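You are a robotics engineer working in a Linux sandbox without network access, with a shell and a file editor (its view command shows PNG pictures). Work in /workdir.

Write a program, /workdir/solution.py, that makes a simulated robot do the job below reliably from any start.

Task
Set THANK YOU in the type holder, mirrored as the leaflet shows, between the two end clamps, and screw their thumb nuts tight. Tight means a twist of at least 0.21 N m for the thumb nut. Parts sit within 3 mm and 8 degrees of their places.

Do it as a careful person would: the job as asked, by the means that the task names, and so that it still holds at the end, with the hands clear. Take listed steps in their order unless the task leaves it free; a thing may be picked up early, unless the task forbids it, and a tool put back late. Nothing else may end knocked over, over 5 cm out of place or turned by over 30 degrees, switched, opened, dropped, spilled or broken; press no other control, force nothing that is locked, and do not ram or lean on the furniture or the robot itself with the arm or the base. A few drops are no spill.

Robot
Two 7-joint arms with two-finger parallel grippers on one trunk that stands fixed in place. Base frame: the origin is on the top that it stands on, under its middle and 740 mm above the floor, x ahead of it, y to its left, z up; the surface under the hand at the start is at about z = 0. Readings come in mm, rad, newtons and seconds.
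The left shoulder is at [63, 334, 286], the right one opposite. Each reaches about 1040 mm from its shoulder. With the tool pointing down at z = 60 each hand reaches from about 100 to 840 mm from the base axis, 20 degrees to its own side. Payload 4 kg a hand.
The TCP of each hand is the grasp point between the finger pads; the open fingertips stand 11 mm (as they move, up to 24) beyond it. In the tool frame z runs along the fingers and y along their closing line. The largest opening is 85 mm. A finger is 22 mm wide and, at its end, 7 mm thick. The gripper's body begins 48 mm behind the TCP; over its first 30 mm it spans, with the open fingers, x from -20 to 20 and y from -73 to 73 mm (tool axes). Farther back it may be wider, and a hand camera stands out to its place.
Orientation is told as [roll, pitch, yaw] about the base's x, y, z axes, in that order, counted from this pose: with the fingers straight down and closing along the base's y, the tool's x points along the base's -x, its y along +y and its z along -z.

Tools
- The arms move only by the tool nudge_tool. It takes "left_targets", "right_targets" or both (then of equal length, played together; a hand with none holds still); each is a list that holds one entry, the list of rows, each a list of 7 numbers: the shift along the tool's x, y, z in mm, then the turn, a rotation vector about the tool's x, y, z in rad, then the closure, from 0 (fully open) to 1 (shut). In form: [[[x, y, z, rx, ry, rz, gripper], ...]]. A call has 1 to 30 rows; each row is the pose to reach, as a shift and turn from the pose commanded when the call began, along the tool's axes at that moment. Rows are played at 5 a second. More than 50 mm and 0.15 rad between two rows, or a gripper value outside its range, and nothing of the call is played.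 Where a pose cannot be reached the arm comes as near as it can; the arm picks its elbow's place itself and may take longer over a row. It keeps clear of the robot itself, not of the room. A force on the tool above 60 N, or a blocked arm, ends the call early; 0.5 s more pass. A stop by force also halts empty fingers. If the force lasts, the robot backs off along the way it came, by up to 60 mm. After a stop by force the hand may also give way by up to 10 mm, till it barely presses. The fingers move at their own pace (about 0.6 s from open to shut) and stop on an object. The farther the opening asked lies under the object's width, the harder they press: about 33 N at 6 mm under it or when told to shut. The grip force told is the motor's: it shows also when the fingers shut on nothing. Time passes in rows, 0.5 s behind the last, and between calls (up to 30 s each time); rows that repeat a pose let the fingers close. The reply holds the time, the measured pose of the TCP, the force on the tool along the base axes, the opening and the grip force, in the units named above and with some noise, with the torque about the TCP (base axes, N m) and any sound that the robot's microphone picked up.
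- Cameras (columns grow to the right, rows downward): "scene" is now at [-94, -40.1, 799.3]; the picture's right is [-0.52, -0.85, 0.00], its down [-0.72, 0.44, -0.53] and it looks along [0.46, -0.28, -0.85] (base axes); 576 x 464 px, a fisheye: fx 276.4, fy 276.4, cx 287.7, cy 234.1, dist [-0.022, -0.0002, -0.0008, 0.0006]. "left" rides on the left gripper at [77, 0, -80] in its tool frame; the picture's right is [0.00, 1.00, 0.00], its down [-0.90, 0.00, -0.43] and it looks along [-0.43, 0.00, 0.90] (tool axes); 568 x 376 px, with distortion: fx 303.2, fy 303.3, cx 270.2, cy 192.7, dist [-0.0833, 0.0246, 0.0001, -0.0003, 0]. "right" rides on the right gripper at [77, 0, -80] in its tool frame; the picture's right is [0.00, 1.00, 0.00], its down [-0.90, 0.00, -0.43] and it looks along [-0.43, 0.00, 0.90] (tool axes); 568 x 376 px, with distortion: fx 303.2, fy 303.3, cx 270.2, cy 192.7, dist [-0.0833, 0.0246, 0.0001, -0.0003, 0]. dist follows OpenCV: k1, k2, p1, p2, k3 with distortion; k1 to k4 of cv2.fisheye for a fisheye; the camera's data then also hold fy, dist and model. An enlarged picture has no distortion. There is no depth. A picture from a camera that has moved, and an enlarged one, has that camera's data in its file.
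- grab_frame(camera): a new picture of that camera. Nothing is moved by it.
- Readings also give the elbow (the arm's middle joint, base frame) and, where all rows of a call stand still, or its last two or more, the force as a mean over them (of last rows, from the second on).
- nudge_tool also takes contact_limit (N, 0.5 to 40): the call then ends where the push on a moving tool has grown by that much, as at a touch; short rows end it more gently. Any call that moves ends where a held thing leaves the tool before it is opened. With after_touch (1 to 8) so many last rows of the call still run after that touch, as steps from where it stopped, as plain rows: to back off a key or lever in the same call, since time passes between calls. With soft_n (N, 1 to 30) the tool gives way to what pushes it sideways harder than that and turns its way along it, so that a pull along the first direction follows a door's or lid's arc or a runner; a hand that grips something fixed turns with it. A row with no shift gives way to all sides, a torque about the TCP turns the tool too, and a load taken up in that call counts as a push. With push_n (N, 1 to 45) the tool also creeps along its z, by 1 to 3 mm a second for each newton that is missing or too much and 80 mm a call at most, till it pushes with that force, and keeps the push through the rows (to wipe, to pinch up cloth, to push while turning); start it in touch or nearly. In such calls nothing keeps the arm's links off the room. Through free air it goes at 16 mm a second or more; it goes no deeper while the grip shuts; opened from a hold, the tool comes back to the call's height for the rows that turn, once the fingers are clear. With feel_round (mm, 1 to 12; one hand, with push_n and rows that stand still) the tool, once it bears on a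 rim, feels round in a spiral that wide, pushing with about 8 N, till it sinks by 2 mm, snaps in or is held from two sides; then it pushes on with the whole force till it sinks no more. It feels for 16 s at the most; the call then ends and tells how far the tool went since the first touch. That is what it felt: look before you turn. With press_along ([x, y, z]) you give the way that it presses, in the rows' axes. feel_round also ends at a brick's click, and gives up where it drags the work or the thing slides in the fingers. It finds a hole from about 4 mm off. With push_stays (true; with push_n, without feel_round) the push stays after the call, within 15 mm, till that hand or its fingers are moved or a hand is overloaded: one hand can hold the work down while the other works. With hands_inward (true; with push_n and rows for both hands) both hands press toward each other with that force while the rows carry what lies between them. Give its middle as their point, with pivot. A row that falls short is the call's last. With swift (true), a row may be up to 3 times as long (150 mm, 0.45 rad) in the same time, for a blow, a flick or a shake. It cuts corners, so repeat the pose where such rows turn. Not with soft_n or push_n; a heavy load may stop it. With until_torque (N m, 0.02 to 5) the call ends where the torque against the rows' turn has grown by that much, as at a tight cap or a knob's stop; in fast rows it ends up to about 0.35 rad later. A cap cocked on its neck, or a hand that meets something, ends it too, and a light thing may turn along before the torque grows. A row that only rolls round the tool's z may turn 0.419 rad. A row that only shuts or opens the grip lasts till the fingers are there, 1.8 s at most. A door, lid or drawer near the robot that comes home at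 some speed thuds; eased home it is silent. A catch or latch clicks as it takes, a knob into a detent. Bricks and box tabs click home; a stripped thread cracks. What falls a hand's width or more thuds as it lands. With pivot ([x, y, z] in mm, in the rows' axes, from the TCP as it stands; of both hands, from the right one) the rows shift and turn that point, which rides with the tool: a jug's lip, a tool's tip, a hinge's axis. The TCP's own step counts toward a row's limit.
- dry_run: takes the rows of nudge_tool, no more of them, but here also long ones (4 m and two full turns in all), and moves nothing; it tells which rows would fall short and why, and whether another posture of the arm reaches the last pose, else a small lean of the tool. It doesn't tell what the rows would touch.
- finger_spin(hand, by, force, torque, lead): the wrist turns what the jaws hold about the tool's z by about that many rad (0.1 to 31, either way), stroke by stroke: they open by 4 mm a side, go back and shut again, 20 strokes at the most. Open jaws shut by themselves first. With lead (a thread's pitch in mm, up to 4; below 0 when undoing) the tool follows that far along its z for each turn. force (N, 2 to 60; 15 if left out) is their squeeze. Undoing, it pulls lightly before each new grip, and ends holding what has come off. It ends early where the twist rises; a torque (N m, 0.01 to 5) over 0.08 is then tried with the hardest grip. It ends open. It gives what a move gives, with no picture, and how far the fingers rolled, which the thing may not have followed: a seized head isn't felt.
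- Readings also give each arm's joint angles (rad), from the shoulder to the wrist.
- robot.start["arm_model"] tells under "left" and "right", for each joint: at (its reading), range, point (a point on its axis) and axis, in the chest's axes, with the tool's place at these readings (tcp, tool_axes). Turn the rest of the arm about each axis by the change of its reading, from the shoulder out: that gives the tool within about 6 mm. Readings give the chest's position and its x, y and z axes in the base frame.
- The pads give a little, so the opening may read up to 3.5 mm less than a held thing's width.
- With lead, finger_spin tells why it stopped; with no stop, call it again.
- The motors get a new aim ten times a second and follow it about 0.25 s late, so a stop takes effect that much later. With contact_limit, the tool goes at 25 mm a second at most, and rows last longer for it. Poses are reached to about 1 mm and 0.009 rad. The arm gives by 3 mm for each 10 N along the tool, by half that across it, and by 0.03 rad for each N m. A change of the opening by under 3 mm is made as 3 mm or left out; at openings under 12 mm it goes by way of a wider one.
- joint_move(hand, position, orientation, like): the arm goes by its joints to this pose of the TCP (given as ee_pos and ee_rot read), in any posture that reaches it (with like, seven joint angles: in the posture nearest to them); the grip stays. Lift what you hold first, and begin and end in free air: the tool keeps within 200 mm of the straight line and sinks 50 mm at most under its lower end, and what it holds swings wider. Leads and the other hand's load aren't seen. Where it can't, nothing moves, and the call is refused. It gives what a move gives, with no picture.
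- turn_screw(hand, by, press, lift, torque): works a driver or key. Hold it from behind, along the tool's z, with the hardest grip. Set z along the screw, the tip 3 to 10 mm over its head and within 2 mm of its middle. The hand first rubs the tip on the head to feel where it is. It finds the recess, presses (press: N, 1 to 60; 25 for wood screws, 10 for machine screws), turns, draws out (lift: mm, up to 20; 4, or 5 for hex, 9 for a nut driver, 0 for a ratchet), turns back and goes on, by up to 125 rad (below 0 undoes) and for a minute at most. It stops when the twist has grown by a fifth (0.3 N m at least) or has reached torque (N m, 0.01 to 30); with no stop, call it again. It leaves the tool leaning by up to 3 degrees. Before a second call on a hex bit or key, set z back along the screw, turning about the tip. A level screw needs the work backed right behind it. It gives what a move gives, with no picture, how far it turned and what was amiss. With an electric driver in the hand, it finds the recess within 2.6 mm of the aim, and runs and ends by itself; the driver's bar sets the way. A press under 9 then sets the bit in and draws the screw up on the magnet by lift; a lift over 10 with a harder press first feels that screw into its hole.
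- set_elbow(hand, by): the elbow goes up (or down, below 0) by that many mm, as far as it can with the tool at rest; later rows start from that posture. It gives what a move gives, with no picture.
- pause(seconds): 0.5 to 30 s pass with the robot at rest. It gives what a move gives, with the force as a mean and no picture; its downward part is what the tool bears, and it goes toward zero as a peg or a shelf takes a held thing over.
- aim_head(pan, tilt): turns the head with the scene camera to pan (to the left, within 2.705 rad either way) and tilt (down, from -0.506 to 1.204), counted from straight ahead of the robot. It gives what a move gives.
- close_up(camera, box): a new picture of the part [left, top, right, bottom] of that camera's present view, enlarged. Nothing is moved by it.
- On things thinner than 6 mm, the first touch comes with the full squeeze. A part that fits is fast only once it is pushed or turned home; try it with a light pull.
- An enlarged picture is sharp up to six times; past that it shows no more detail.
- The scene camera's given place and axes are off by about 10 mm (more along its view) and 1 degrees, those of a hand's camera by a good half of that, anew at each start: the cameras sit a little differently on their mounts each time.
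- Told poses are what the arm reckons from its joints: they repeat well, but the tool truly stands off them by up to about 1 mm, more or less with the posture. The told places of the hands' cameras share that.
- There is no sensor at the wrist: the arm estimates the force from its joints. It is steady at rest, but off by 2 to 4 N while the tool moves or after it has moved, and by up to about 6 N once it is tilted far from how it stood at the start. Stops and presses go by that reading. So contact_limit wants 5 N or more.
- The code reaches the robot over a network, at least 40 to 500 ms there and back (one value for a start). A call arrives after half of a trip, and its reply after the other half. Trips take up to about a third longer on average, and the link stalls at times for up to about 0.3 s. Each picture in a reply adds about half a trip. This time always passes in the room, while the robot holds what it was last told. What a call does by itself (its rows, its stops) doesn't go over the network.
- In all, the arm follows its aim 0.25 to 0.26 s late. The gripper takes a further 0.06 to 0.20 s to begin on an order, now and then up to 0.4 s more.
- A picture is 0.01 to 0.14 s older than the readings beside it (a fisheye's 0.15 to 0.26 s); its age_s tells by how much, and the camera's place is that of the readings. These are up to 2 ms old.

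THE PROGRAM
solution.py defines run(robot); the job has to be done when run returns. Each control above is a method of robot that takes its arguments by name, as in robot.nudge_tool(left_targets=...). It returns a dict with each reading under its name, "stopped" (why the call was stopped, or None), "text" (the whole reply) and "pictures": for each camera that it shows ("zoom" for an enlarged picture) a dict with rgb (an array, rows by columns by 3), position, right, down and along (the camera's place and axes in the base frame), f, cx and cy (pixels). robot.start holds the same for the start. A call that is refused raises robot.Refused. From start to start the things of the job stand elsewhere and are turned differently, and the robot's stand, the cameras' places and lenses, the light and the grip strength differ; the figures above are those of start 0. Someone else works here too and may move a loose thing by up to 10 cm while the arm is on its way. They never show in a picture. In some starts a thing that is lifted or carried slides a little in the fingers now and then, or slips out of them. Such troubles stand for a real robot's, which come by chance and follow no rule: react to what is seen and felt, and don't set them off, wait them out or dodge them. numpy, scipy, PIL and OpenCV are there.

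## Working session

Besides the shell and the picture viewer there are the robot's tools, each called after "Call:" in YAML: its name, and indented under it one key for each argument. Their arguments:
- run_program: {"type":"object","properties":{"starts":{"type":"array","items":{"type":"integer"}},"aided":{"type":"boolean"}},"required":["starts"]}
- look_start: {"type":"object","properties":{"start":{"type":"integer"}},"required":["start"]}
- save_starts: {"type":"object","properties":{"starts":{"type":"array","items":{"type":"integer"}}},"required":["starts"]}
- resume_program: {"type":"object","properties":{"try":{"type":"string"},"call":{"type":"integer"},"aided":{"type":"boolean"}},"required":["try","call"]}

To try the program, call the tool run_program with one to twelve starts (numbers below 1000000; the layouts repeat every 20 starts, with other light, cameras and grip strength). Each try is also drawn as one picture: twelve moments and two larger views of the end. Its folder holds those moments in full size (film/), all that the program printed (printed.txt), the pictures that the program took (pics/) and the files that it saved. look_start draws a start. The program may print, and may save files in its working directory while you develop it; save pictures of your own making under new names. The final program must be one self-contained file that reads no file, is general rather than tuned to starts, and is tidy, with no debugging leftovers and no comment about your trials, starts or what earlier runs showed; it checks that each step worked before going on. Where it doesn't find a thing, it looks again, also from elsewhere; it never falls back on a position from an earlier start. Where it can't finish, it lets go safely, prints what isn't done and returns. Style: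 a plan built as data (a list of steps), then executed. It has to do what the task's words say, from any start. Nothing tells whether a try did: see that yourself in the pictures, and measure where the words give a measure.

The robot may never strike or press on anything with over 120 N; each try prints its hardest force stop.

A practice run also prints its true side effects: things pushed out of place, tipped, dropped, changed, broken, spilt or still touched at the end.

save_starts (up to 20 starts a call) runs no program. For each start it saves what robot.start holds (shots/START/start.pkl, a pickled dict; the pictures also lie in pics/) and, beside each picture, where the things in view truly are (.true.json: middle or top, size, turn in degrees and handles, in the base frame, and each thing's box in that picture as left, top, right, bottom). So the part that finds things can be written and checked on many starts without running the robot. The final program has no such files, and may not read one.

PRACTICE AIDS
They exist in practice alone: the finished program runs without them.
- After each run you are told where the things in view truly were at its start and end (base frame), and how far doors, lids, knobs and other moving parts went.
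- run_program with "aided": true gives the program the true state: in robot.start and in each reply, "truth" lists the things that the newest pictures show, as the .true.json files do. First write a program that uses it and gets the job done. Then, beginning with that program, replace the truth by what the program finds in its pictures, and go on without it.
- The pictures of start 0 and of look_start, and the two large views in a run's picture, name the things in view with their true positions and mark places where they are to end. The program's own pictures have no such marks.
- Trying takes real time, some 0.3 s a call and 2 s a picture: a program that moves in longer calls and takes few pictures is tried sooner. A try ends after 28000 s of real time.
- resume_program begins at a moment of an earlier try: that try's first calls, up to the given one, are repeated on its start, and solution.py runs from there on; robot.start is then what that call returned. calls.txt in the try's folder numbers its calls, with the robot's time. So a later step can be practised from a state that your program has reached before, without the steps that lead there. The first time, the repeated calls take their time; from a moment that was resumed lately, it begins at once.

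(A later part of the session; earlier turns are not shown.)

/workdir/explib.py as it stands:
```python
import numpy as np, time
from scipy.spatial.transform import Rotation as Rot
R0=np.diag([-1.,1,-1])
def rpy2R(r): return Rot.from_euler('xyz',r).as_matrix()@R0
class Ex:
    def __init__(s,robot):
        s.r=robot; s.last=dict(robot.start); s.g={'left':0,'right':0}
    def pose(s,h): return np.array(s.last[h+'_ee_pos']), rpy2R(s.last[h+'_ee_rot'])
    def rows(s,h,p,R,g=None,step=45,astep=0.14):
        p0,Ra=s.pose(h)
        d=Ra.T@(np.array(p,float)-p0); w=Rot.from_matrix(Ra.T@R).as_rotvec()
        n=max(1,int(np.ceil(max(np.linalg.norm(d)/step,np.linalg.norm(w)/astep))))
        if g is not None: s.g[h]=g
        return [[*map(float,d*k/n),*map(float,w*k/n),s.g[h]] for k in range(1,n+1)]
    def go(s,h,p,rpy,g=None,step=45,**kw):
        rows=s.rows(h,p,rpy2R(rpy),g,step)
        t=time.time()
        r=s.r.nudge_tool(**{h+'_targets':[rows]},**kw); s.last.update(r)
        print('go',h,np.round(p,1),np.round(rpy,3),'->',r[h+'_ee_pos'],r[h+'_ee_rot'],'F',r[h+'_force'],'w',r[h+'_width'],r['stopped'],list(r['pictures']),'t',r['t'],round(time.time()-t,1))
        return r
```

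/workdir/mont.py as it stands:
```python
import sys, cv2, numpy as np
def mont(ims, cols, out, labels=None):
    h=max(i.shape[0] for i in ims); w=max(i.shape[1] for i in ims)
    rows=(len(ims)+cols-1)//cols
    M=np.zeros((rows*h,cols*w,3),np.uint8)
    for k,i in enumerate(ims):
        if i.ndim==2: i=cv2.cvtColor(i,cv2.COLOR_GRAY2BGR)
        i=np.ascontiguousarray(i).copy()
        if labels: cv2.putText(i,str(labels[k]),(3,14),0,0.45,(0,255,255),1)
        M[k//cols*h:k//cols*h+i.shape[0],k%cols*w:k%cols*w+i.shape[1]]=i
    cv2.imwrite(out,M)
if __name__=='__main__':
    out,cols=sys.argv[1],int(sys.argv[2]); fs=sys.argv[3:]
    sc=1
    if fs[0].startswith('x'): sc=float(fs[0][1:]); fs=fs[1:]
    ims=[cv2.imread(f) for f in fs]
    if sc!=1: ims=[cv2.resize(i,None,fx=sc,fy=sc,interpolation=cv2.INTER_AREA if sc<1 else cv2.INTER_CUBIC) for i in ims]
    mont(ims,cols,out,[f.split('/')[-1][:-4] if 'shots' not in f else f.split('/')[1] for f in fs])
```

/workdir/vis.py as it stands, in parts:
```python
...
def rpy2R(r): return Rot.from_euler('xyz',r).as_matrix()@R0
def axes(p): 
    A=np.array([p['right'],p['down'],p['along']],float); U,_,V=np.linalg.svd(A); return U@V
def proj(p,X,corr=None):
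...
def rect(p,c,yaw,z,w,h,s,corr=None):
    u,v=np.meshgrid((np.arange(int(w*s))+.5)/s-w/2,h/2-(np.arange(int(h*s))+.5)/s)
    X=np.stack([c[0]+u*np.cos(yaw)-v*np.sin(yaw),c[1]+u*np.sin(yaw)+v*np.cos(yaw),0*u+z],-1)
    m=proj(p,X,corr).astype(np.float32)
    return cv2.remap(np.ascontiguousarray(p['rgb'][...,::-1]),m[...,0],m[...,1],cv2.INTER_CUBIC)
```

View /workdir/tmp/a.png

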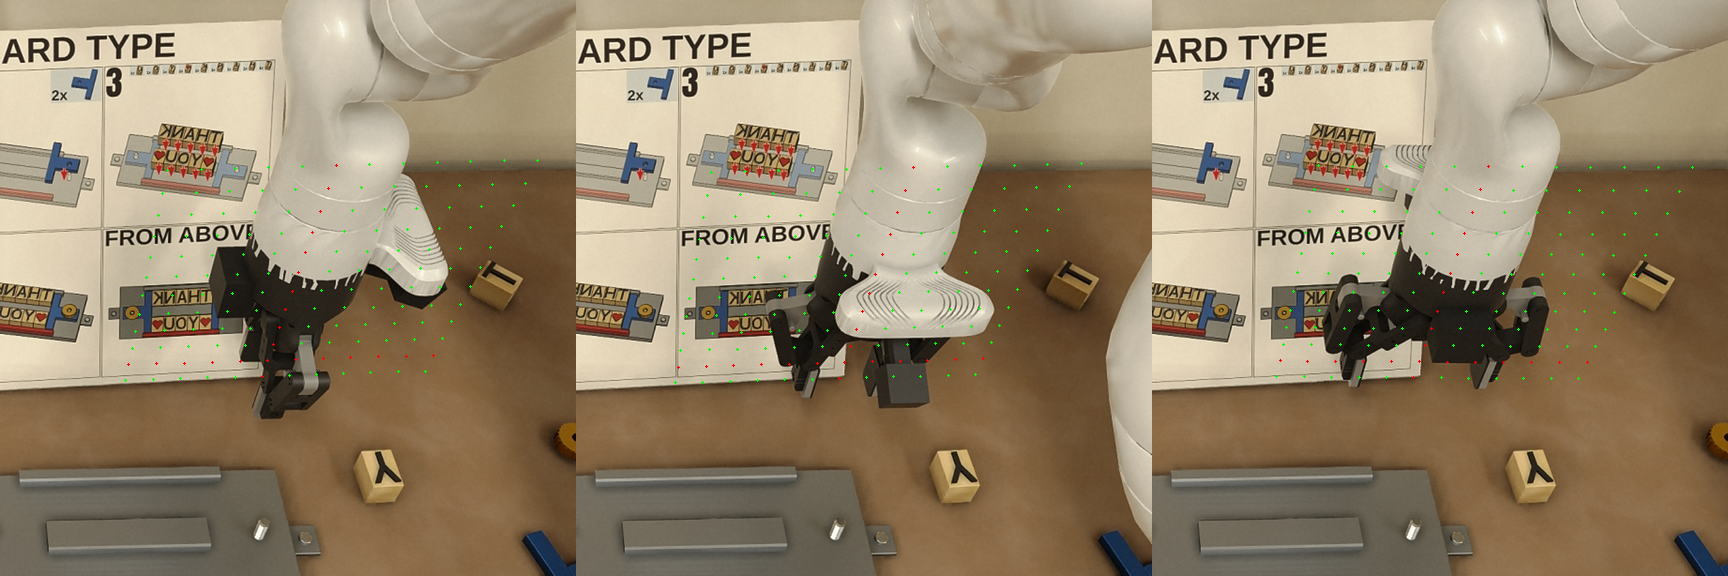

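```bash
cd /workdir
cat > tmp/kin.py <<'EOF'
import sys; sys.path.insert(0,'/workdir')
from vis import *
import re
d=pickle.load(open('shots/1/start.pkl','rb'))
def fk(h,q):
    m=d['arm_model'][h]; R=np.eye(3); t=np.array(d['chest position']); P=[];A=[]
    for a,p,dq in zip(np.array(m['axis']),np.array(m['point']),np.array(q)-m['at']):
        P.append(R@p+t); A.append(R@a); Q=Rot.from_rotvec(a*dq).as_matrix(); t=t+R@(p-Q@p); R=R@Q
    return R@m['tcp']+t, R@np.array(m['tool_axes']).T, np.array(P), np.array(A)
def track(h,q,p1,R1,W,k,n=40,q0=None):
    p0,Ra,_,_=fk(h,q); w=Rot.from_matrix(R1@Ra.T).as_rotvec(); q=np.array(q)
    n=int(max(np.linalg.norm(p1-p0)/45,np.linalg.norm(w)/.14))*2+2
    for s in np.r_[np.arange(1,n+1)/n,1,1]:
        p,R,P,A=fk(h,q); e=np.r_[(p0+(p1-p0)*s-p)/1000,Rot.from_matrix(Rot.from_rotvec(w*s).as_matrix()@Ra@R.T).as_rotvec()]
        J=np.r_[np.cross(A,p-P).T/1000,A.T]*W; Jp=np.linalg.pinv(J)
        q=q+W*(Jp@e)+k*(np.eye(7)-Jp@J)@(q0-q)
    return q
T=open('runs/010_start1/printed.txt').read()
S=re.findall(r'-> (\[.*?\]) (\[.*?\]).*\n    [\d.]+ (\[.*?\])',T); S=[[np.array(eval(x)) for x in s] for s in S]
print([np.round(fk('right',s[2])[0]-s[0],1).tolist() for s in S[:4]])
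for k in (0,0.02,0.05):
  print(k)
  for a,b in zip(S,S[1:]):
    q=track('right',a[2],b[0],rpy2R(b[1]),np.ones(7),k,q0=np.zeros(7)); print((q-b[2]).round(2)[[2,6]],end=' ')
  print()
EOF
python3 tmp/kin.py
cat explib.py > solution.py; cat >> solution.py <<'EOF'
import pickle
def run(robot):
    e=Ex(robot); log=[]
    def shot(h,tag):
        r=robot.grab_frame(camera=h); log.append(dict(tag=tag,h=h,pic=r['pictures'][h]))
    def go(*a,**k):
        r=e.go(*a,**k); print('   ',r[a[0]+'_joint angles'],[l for l in r['text'].split('\n') if 'reach' in l or 'clear' in l]); 
    go('left',[350,400,345],[0,0,1.2]); go('left',[350,300,300],[0,0,2.4]); go('left',[300,150,250],[0,-0.7,3.3]); shot('left','post'); go('left',[300,100,400],[0,-1.2,3.3]); shot('left','post')
    go('left',[350,400,345],[0,0,2.4]); go('left',[300,550,345],[0,0,3.1])
    go('right',[350,-330,200],[0,0,1.6]); go('right',[150,-120,200],[0,-0.3,2.6]); shot('right','post')
    for yaw in (1.6,3.1,4.7):
        go('right',[200,0,150],[0,0,yaw]); go('right',[200,0,70],[0,0,yaw]); go('right',[0,0,70],[0,0,yaw]); go('right',[200,0,150],[0,0,yaw])
    pickle.dump(log,open('log6.pkl','wb'))
EOF
```

```text
[[0.2, -0.0, 0.4], [0.5, 0.4, 0.0], [-0.1, 0.0, -0.0], [-0.2, 0.0, 0.1]]
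0
[ 0. -0.] [0. 0.] [0.01 0.  ] [0.01 0.01] [0.01 0.01] [0.01 0.01] [0.01 0.01] [0.01 0.  ] 
0.02
[0.02 0.01] [0.01 0.01] [-0.02 -0.02] [-0.08 -0.04] [-0.09 -0.06] [-0.04 -0.02] [-0.01 -0.01] [-0.01 -0.01] 
0.05
[0.03 0.02] [0.02 0.01] [-0.05 -0.04] [-0.15 -0.07] [-0.13 -0.1 ] [-0.07 -0.05] [-0.   -0.01] [-0.03 -0.02] 
```

Call:
run_program:
  starts: [1]

```text
start 1: the program ran to its end; ended at 43 s after 23 calls; force stops 0; side effects: none; picture: runs/011_start1/film.png
truly, at the start (base frame, mm): letter t block middle [558.0, -511.0, 14.0], turned -43.0 degrees; letter h block middle [414.0, 126.0, 14.0], turned 176.0 degrees; letter a block middle [231.0, -298.0, 14.0], turned 164.0 degrees; letter n block middle [403.0, 22.0, 14.0], turned 49.0 degrees; letter k block middle [170.0, -256.0, 14.0], turned 129.0 degrees; heart block middle [511.0, 297.0, 14.0], turned 58.0 degrees; letter y block middle [371.0, -354.0, 14.0], turned 92.0 degrees; letter o block middle [146.0, -52.0, 14.0], turned -169.0 degrees; letter u block middle [222.0, -238.0, 14.0], turned 91.0 degrees; heart block middle [238.0, 42.0, 14.0], turned 96.0 degrees; end clamp middle [296.0, 266.0, 5.0], turned 114.0 degrees; end clamp middle [286.0, -493.0, 5.0], turned -74.0 degrees; thumb nut middle [441.0, 216.0, 7.0], turned -88.0 degrees; thumb nut middle [400.0, -523.0, 7.0], turned -26.0 degrees; leaflet middle [560.0, -77.0, 133.0], turned -88.0 degrees
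truly, at the end (base frame, mm): letter t block middle [558.0, -511.0, 14.0], turned -43.0 degrees; letter h block middle [414.0, 126.0, 14.0], turned 176.0 degrees; letter a block middle [231.0, -298.0, 14.0], turned 164.0 degrees; letter n block middle [403.0, 22.0, 14.0], turned 49.0 degrees; letter k block middle [170.0, -256.0, 14.0], turned 129.0 degrees; heart block middle [511.0, 297.0, 14.0], turned 58.0 degrees; letter y block middle [371.0, -354.0, 14.0], turned 92.0 degrees; letter o block middle [146.0, -52.0, 14.0], turned -169.0 degrees; letter u block middle [222.0, -238.0, 14.0], turned 91.0 degrees; heart block middle [238.0, 42.0, 14.0], turned 96.0 degrees; end clamp middle [296.0, 266.0, 5.0], turned 114.0 degrees; end clamp middle [286.0, -493.0, 5.0], turned -74.0 degrees; thumb nut middle [441.0, 216.0, 7.0], turned -88.0 degrees; thumb nut middle [400.0, -523.0, 7.0], turned -26.0 degrees; leaflet middle [560.0, -77.0, 133.0], turned -88.0 degrees
2.6
    [1.408, 0.339, 0.312, 2.033, -0.143, 0.792, -2.56] []
go right [200   0  70] [0.  0.  1.6] -> [200.8, 0.2, 69.9] [0.0, 0.0, 1.604] F [-1.0, 0.7, 2.7] w 85.1 None [] t 26.5 1.1
    [1.347, 0.513, 0.246, 2.128, -0.237, 0.527, -2.463] []
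go right [ 0  0 70] [0.  0.  1.6] -> [91.9, 0.0, 70.0] [-0.004, 0.0, 1.604] F [1.6, -0.2, 2.1] w 85.1 None [] t 27.7 1.5
    [1.682, 0.476, 0.274, 2.217, -0.265, 0.478, -2.737] ["right hand out of reach, approached as far as the arm can: row 3 (row 3: the arm would meet the robot's body; short by 13.0 mm and 0.0 rad)"]
go right [200   0 150] [0.  0.  1.6] -> [201.1, -0.6, 150.0] [0.003, -0.009, 1.597] F [1.9, 0.1, -0.8] w 85.1 None [] t 29.1 2.0
    [1.44, 0.337, 0.36, 2.046, -0.176, 0.78, -2.517] []
go right [200   0 150] [0.  0.  3.1] -> [199.5, 0.2, 150.0] [0.007, 0.004, 3.103] F [0.4, -0.8, 0.0] w 85.1 None [] t 32.0 2.3
    [1.169, 0.337, -0.003, 2.025, 0.01, 0.784, -1.218] []
go right [200   0  70] [0.  0.  3.1] -> [199.7, 0.5, 69.8] [-0.002, 0.0, 3.1] F [0.9, 0.4, 1.0] w 85.1 None [] t 33.1 1.3
    [1.161, 0.508, -0.007, 2.122, 0.005, 0.51, -1.213] []
go right [ 0  0 70] [0.  0.  3.1] -> [59.0, 0.1, 70.1] [-0.004, 0.004, 3.1] F [0.6, -0.6, 1.9] w 85.1 None [] t 34.7 2.2
    [1.597, 0.466, 0.031, 2.217, -0.024, 0.456, -1.588] ["right hand out of reach, approached as far as the arm can: row 4 (row 4: the arm would meet the robot's body; short by 19.0 mm and 0.0 rad)"]
go right [200   0 150] [0.  0.  3.1] -> [200.1, -0.2, 149.6] [0.0, -0.001, 3.103] F [-2.2, 0.7, -0.4] w 85.1 None [] t 36.4 1.3
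    [1.196, 0.335, 0.04, 2.032, -0.021, 0.777, -1.18] []
go right [200   0 150] [0.  0.  4.7] -> [200.0, 0.6, 149.0] [-0.005, -0.002, -1.581] F [0.1, -0.5, 0.8] w 85.1 None [] t 39.5 2.3
    [0.887, 0.367, -0.358, 2.016, 0.173, 0.792, 0.215] []
go right [200   0  70] [0.  0.  4.7] -> [199.5, -0.6, 70.8] [-0.002, 0.0, -1.588] F [0.9, 1.2, 2.6] w 85.1 None [] t 40.7 1.8
    [0.956, 0.529, -0.281, 2.115, 0.276, 0.534, 0.115] []
go right [ 0  0 70] [0.  0.  4.7] -> [92.0, 0.1, 69.8] [0.004, 0.002, -1.587] F [1.9, -1.3, 0.7] w 85.1 None [] t 42.0 1.2
    [1.283, 0.49, -0.251, 2.201, 0.265, 0.476, -0.187] ["right hand out of reach, approached as far as the arm can: row 3 (row 3: the arm would meet the robot's body; short by 11.0 mm and 0.0 rad)"]
go right [200   0 150] [0.  0.  4.7] -> [200.0, 0.4, 149.8] [-0.002, -0.002, -1.585] F [0.8, 0.7, 0.7] w 85.1 None [] t 43.3 1.1
    [0.918, 0.36, -0.318, 2.018, 0.152, 0.791, 0.232] []
```

```bash
cd /workdir
python3 - <<'EOF'
from vis import *
L=pickle.load(open('runs/011_start1/log6.pkl','rb'))
C={'right':np.array([1.2,2.75,-5.03,0.008,0.0081,-0.0107]),'left':np.array([-4.00,1.46,8.19,-0.0072,-0.0006,-0.0052])}
ims=[]
for l in L:
    p=l['pic']; im=np.ascontiguousarray(p['rgb'][...,::-1])
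    for z in range(0,800,50):
        for x in range(-150,60,50):
            X=np.array([x,0,z]); 
            if (X-p['position'])@p['along']<0.65*np.linalg.norm(X-p['position']): continue
            q=proj(p,X,C[l['h']]); cv2.circle(im,(int(q[0]),int(q[1])),1,(0,0,255) if x==0 or z==0 else (0,255,0),-1)
    ims.append(im[::-1,::-1])
mont(ims,3,'tmp/a.png')
EOF
```

```text
(no output)
```

View /workdir/tmp/a.png

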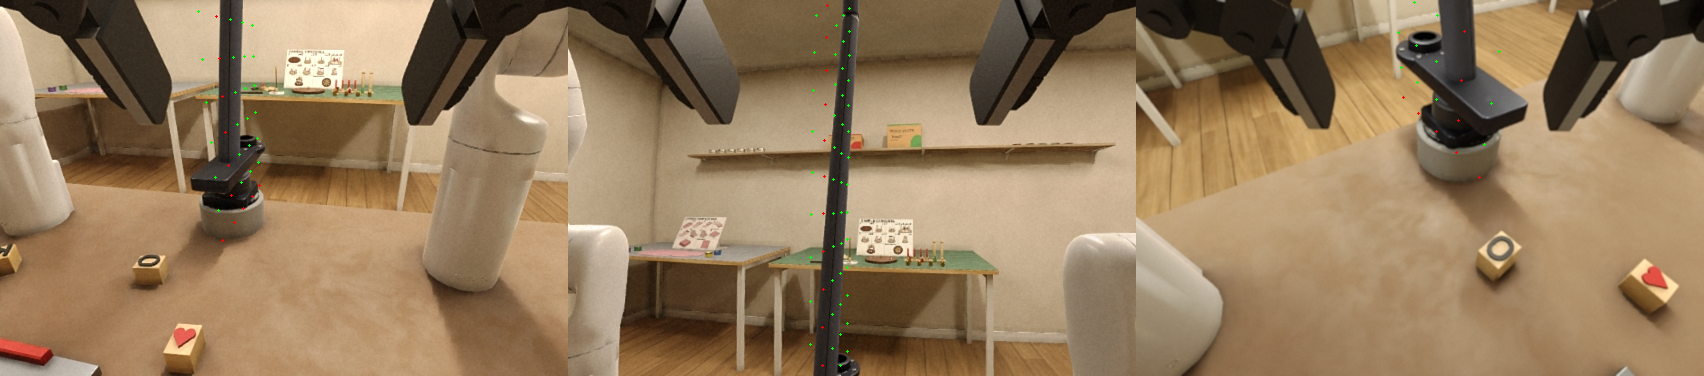

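```bash
cd /workdir; python3 - <<'EOF'
from vis import *
from scipy.optimize import least_squares
np.set_printoptions(suppress=True,linewidth=150)
L=pickle.load(open('runs/011_start1/log6.pkl','rb'))
C={'right':np.array([1.2,2.75,-5.03,0.008,0.0081,-0.0107]),'left':np.array([-4.00,1.46,8.19,-0.0072,-0.0006,-0.0052])}
def tri(a,b,x0):
    s=least_squares(lambda x:np.r_[proj(L[0]['pic'],x,C['left'])-([567,375]-np.array(a)),proj(L[2]['pic'],x,C['right'])-([567,375]-np.array(b))],x0); print(s.x.round(0),s.fun.round(1))
tri((192,180),(363,118),[40,-20,90]); tri((221,181),(391,98),[40,20,90]); tri((232,207),(323,135),[-40,0,30]); tri((231,160),(324,75),[-40,0,90]); tri((246,139),(287,38),[-90,0,100])
for f in ('runs/005_start1/log1.pkl','runs/008_start1/log3.pkl'):
  L=pickle.load(open(f,'rb'))
  for l in L[::5]:
    h=l['h']; R=rpy2R(l['read'][h+'_ee_rot']); p=l['pic']
    print(h,(R.T@(p['position']-l['read'][h+'_ee_pos'])).round(2),(axes(p)@R)[2].round(4),(axes(p)@R)[0].round(4))
for s in (0,2,3,4,21):
    try: d=pickle.load(open(f'shots/{s}/start.pkl','rb'))
    except: continue
    for h in C:
        R=rpy2R(d[h+'_ee_rot']); p=d['pictures'][h]; print(s,h,(R.T@(p['position']-d[h+'_ee_pos'])).round(2),(axes(p)@R)[2].round(4))
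# finger side view: rectify on plane x=+11 (near face) in the tool frame
L=pickle.load(open('runs/005_start1/log1.pkl','rb')); ims=[]
for l in (L[1],L[5]):
    R=rpy2R(l['read']['right_ee_rot']); P=np.array(l['read']['right_ee_pos']); w=l['read']['right_width']
    for x in (11,-11):
        y,z=np.meshgrid(np.arange(-w/2-16,-w/2+10,.08),np.arange(30,-20,-.08))
        m=proj(l['pic'],P+np.stack([0*y+x,y,z],-1)@R.T,C['right']).astype(np.float32)
        im=cv2.remap(np.ascontiguousarray(l['pic']['rgb'][...,::-1]),m[...,0],m[...,1],cv2.INTER_CUBIC); im=(255*(im/255.)**0.6).astype(np.uint8)
        for a in range(0,330,25):
            for b in range(0,625,25): cv2.circle(im,(a,b),0,(0,0,255) if a==200 or b==375 else (0,255,0),-1)
        ims.append(im)
mont(ims,4,'tmp/a.png')
EOF
```

```text
[ 80. -16. 107.] [ 0.  -0.1  0.   0.1]
[ 74.  22. 110.] [-0.9  2.6 -0.1 -1.9]
[ 3.  2. 29.] [ 0.1 -0.3  0.   0.2]
[ -5.   3. 103.] [ 0.3 -1.2  0.   0.8]
[-83.   2. 115.] [ 0.1 -0.7  0.   0.4]
right [ 76.6    0.55 -78.3 ] [-0.4309 -0.0005  0.9024] [-0.0007  1.      0.0002]
right [ 76.3    0.55 -78.  ] [-0.4308 -0.0004  0.9025] [-0.0009  1.      0.    ]
right [ 76.5    0.34 -78.2 ] [-0.4294  0.0004  0.9031] [-0.0016  1.     -0.0012]
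right [ 76.38   0.13 -78.22] [-0.4291 -0.0004  0.9032] [-0.0022  1.     -0.0006]
right [ 77.02  -0.74 -78.15] [-0.4309 -0.0009  0.9024] [-0.0018  1.      0.0001]
right [ 77.09  -0.57 -78.11] [-0.4293 -0.0014  0.9032] [-0.0016  1.      0.0008]
right [ 75.86  -0.42 -78.27] [-0.4296  0.      0.903 ] [-0.0016  1.     -0.0008]
right [ 76.96   0.89 -78.4 ] [-0.4293 -0.0005  0.9032] [-0.002   1.     -0.0004]
left [ 77.1   -0.68 -79.7 ] [-0.4297 -0.0008  0.903 ] [-0.0017  1.      0.0001]
left [ 76.88  -1.27 -79.79] [-0.4301  0.      0.9028] [-0.0009  1.     -0.0005]
left [ 77.18  -0.66 -79.93] [-0.4295 -0.0009  0.9031] [-0.0014  1.      0.0004]
left [ 77.93  -0.14 -80.09] [-0.4303 -0.0016  0.9027] [-0.0023  1.      0.0006]
left [ 76.34  -0.47 -79.92] [-0.4295 -0.0011  0.9031] [-0.003   1.     -0.0002]
left [ 77.32  -0.69 -79.54] [-0.4307  0.0003  0.9025] [-0.0012  1.     -0.0009]
0 right [ 76.6   0.  -78.5] [-0.4306  0.0001  0.9026]
0 left [ 77.74  -0.1  -80.26] [-0.4294 -0.0005  0.9031]
2 right [ 77.44  -0.41 -77.96] [-0.4316  0.0002  0.9021]
2 left [ 76.2    0.85 -79.8 ] [-0.4316 -0.0013  0.9021]
3 right [ 77.7    0.18 -78.2 ] [-0.4308  0.0004  0.9025]
3 left [ 76.3   0.3 -80. ] [-0.4298  0.0014  0.9029]
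4 right [ 76.54   0.3  -77.95] [-0.4299 -0.0003  0.9029]
4 left [ 77.5  -0.7 -80. ] [-0.4306  0.0003  0.9025]
```

View /workdir/tmp/a.png

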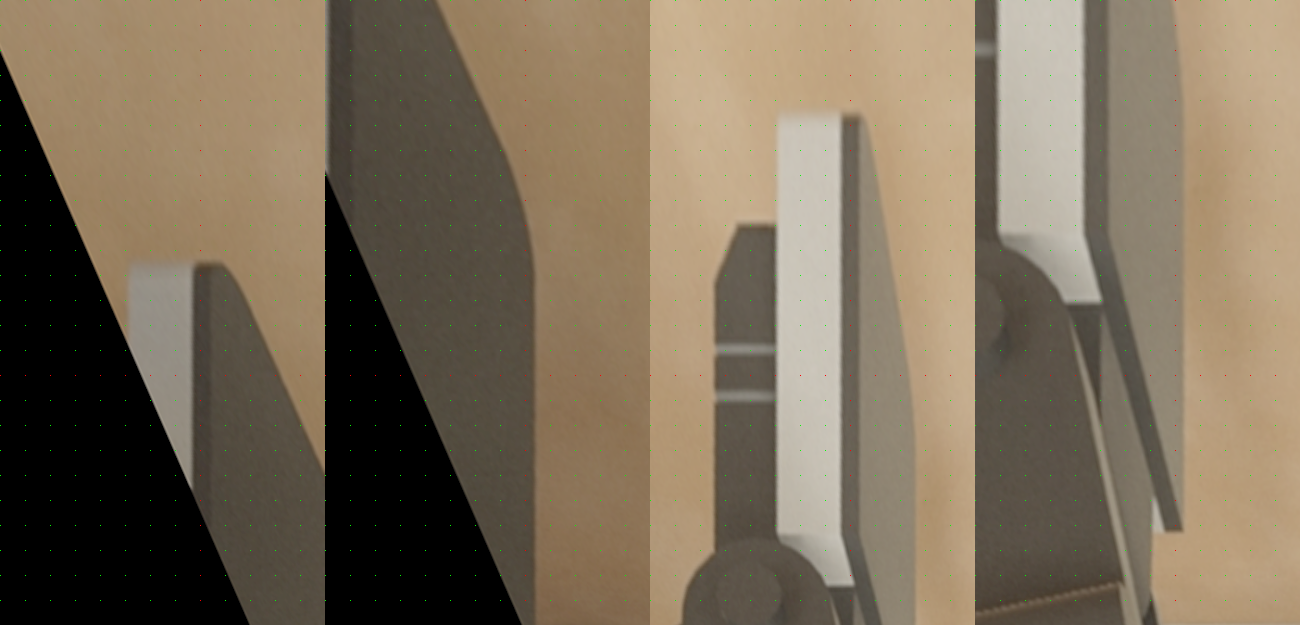

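```bash
cd /workdir
cat > tmp/lay.py <<'EOF'
import sys,json; sys.path.insert(0,'/workdir')
from vis import *
ims=[];H={}
for s in range(20):
    try: d=pickle.load(open(f'shots/{s}/start.pkl','rb'))
    except: continue
    p=d['pictures']['scene']; im=rect(p,[350,0],0,18,500,1000,0.5).astype(float)+5
    red=np.log(im[...,2]/im[...,1]); m=(red>0.75).astype(np.uint8); n,lb,st,ce=cv2.connectedComponentsWithStats(m)
    best=None
    for k in range(1,n):
        ys,xs=np.nonzero(lb==k); P=np.c_[xs*2+101,499-ys*2.]; 
        if len(P)<30: continue
        w,v=np.linalg.eigh(np.cov(P.T)); ln=np.sqrt(12*w)
        if 120<ln[1]<180 and ln[0]<30: best=(P.mean(0),v[:,1],ln)
    if best is None: print(s,'none'); continue
    c,v,ln=best; nrm=np.array([-v[1],v[0]]); 
    if nrm@c<0: v=-v;nrm=-nrm
    c=c+50*nrm; yaw=np.arctan2(v[1],v[0]); H[s]=(c,yaw)
    T=json.load(open(f'shots/{s}/pics/000_scene.true.json'))['things']; lf=[t for t in T if t['name']=='leaflet'][0]
    Q=np.array([v,nrm]); I=np.array([Q@(np.array(t['centre'][:2])-c) for t in T if t is not lf])
    print(s,c.round(),round(np.degrees(yaw)),'leaflet',(Q@(lf['centre'][:2]-c)).round(),round(lf['yaw']-np.degrees(yaw)),'items',I.min(0).round(),I.max(0).round(),'bases',(Q@([60,330]-c)).round(),(Q@([60,-330]-c)).round())
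    if s in(0,1,5,8,12,16): ims.append(rect(p,c,yaw,0,1800,1300,0.31))
mont(ims,3,'tmp/a.png'); pickle.dump(H,open('tmp/holders.pkl','wb'))
EOF
python3 tmp/lay.py
```

```text
0 [ 349. -187.] -47 leaflet [-60. 259.] 2 items [-409. -155.] [404. 203.] bases [-574.  146.] [ -95. -308.]
1 [ 323. -147.] -90 leaflet [-71. 236.] 2 items [-444. -178.] [376. 236.] bases [-476. -265.] [ 184. -263.]
2 [ 324. -142.] -90 leaflet [ 41. 242.] 0 items [-408. -236.] [353. 192.] bases [-473. -262.] [ 187. -265.]
3 [334. 267.] -90 leaflet [ -0. 258.] 2 items [-430. -165.] [434. 113.] bases [ -63. -274.] [ 597. -275.]
4 [ 386. -231.] -46 leaflet [  8. 283.] 1 items [-350. -175.] [417. 177.] bases [-630.  154.] [-155. -304.]
5 [345. 152.] -135 leaflet [  2. 255.] 0 items [-416. -251.] [354. 268.] bases [  75. -328.] [543. 138.]
6 [ 337. -155.] -45 leaflet [ 24. 267.] -2 items [-417. -291.] [410. 143.] bases [-540.  145.] [ -71. -320.]
7 [418. 227.] -135 leaflet [ 45. 239.] -5 items [-393. -227.] [452. 238.] bases [ 180. -327.] [648. 138.]
8 [244. -82.] -45 leaflet [ 17. 278.] 0 items [-408. -194.] [483. 145.] bases [-422.  158.] [  47. -305.]
9 [ 345. -232.] -45 leaflet [ 25. 232.] -2 items [-421. -184.] [360. 271.] bases [-598.  200.] [-135. -270.]
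10 [ 405. -237.] -44 leaflet [ -3. 254.] -5 items [-433. -140.] [417. 204.] bases [-644.  163.] [-182. -308.]
11 [ 319. -241.] -91 leaflet [-17. 240.] -3 items [-347. -168.] [436. 246.] bases [-568. -265.] [  91. -258.]
12 [438. 233.] -135 leaflet [121. 216.] 3 items [-372. -287.] [437. 143.] bases [ 200. -336.] [665. 132.]
13 [ 401. -241.] -45 leaflet [ 25. 285.] -1 items [-364. -230.] [400. 238.] bases [-644.  164.] [-179. -304.]
14 [ 406. -236.] -45 leaflet [ -1. 272.] 0 items [-309. -174.] [269. 235.] bases [-643.  159.] [-179. -310.]
16 [ 199. -109.] -44 leaflet [  7. 281.] -2 items [-360. -234.] [405. 153.] bases [-405.  220.] [  54. -255.]
17 [ 334. -136.] -44 leaflet [-39. 234.] 0 items [-334. -274.] [441. 125.] bases [-521.  146.] [ -63. -329.]
18 [ 346. -174.] -44 leaflet [ 37. 195.] 3 items [-487. -234.] [390. 163.] bases [-557.  160.] [ -96. -311.]
19 [ 286. -238.] -92 leaflet [-46. 255.] 2 items [-408. -159.] [376. 192.] bases [-561. -243.] [  99. -224.]
```

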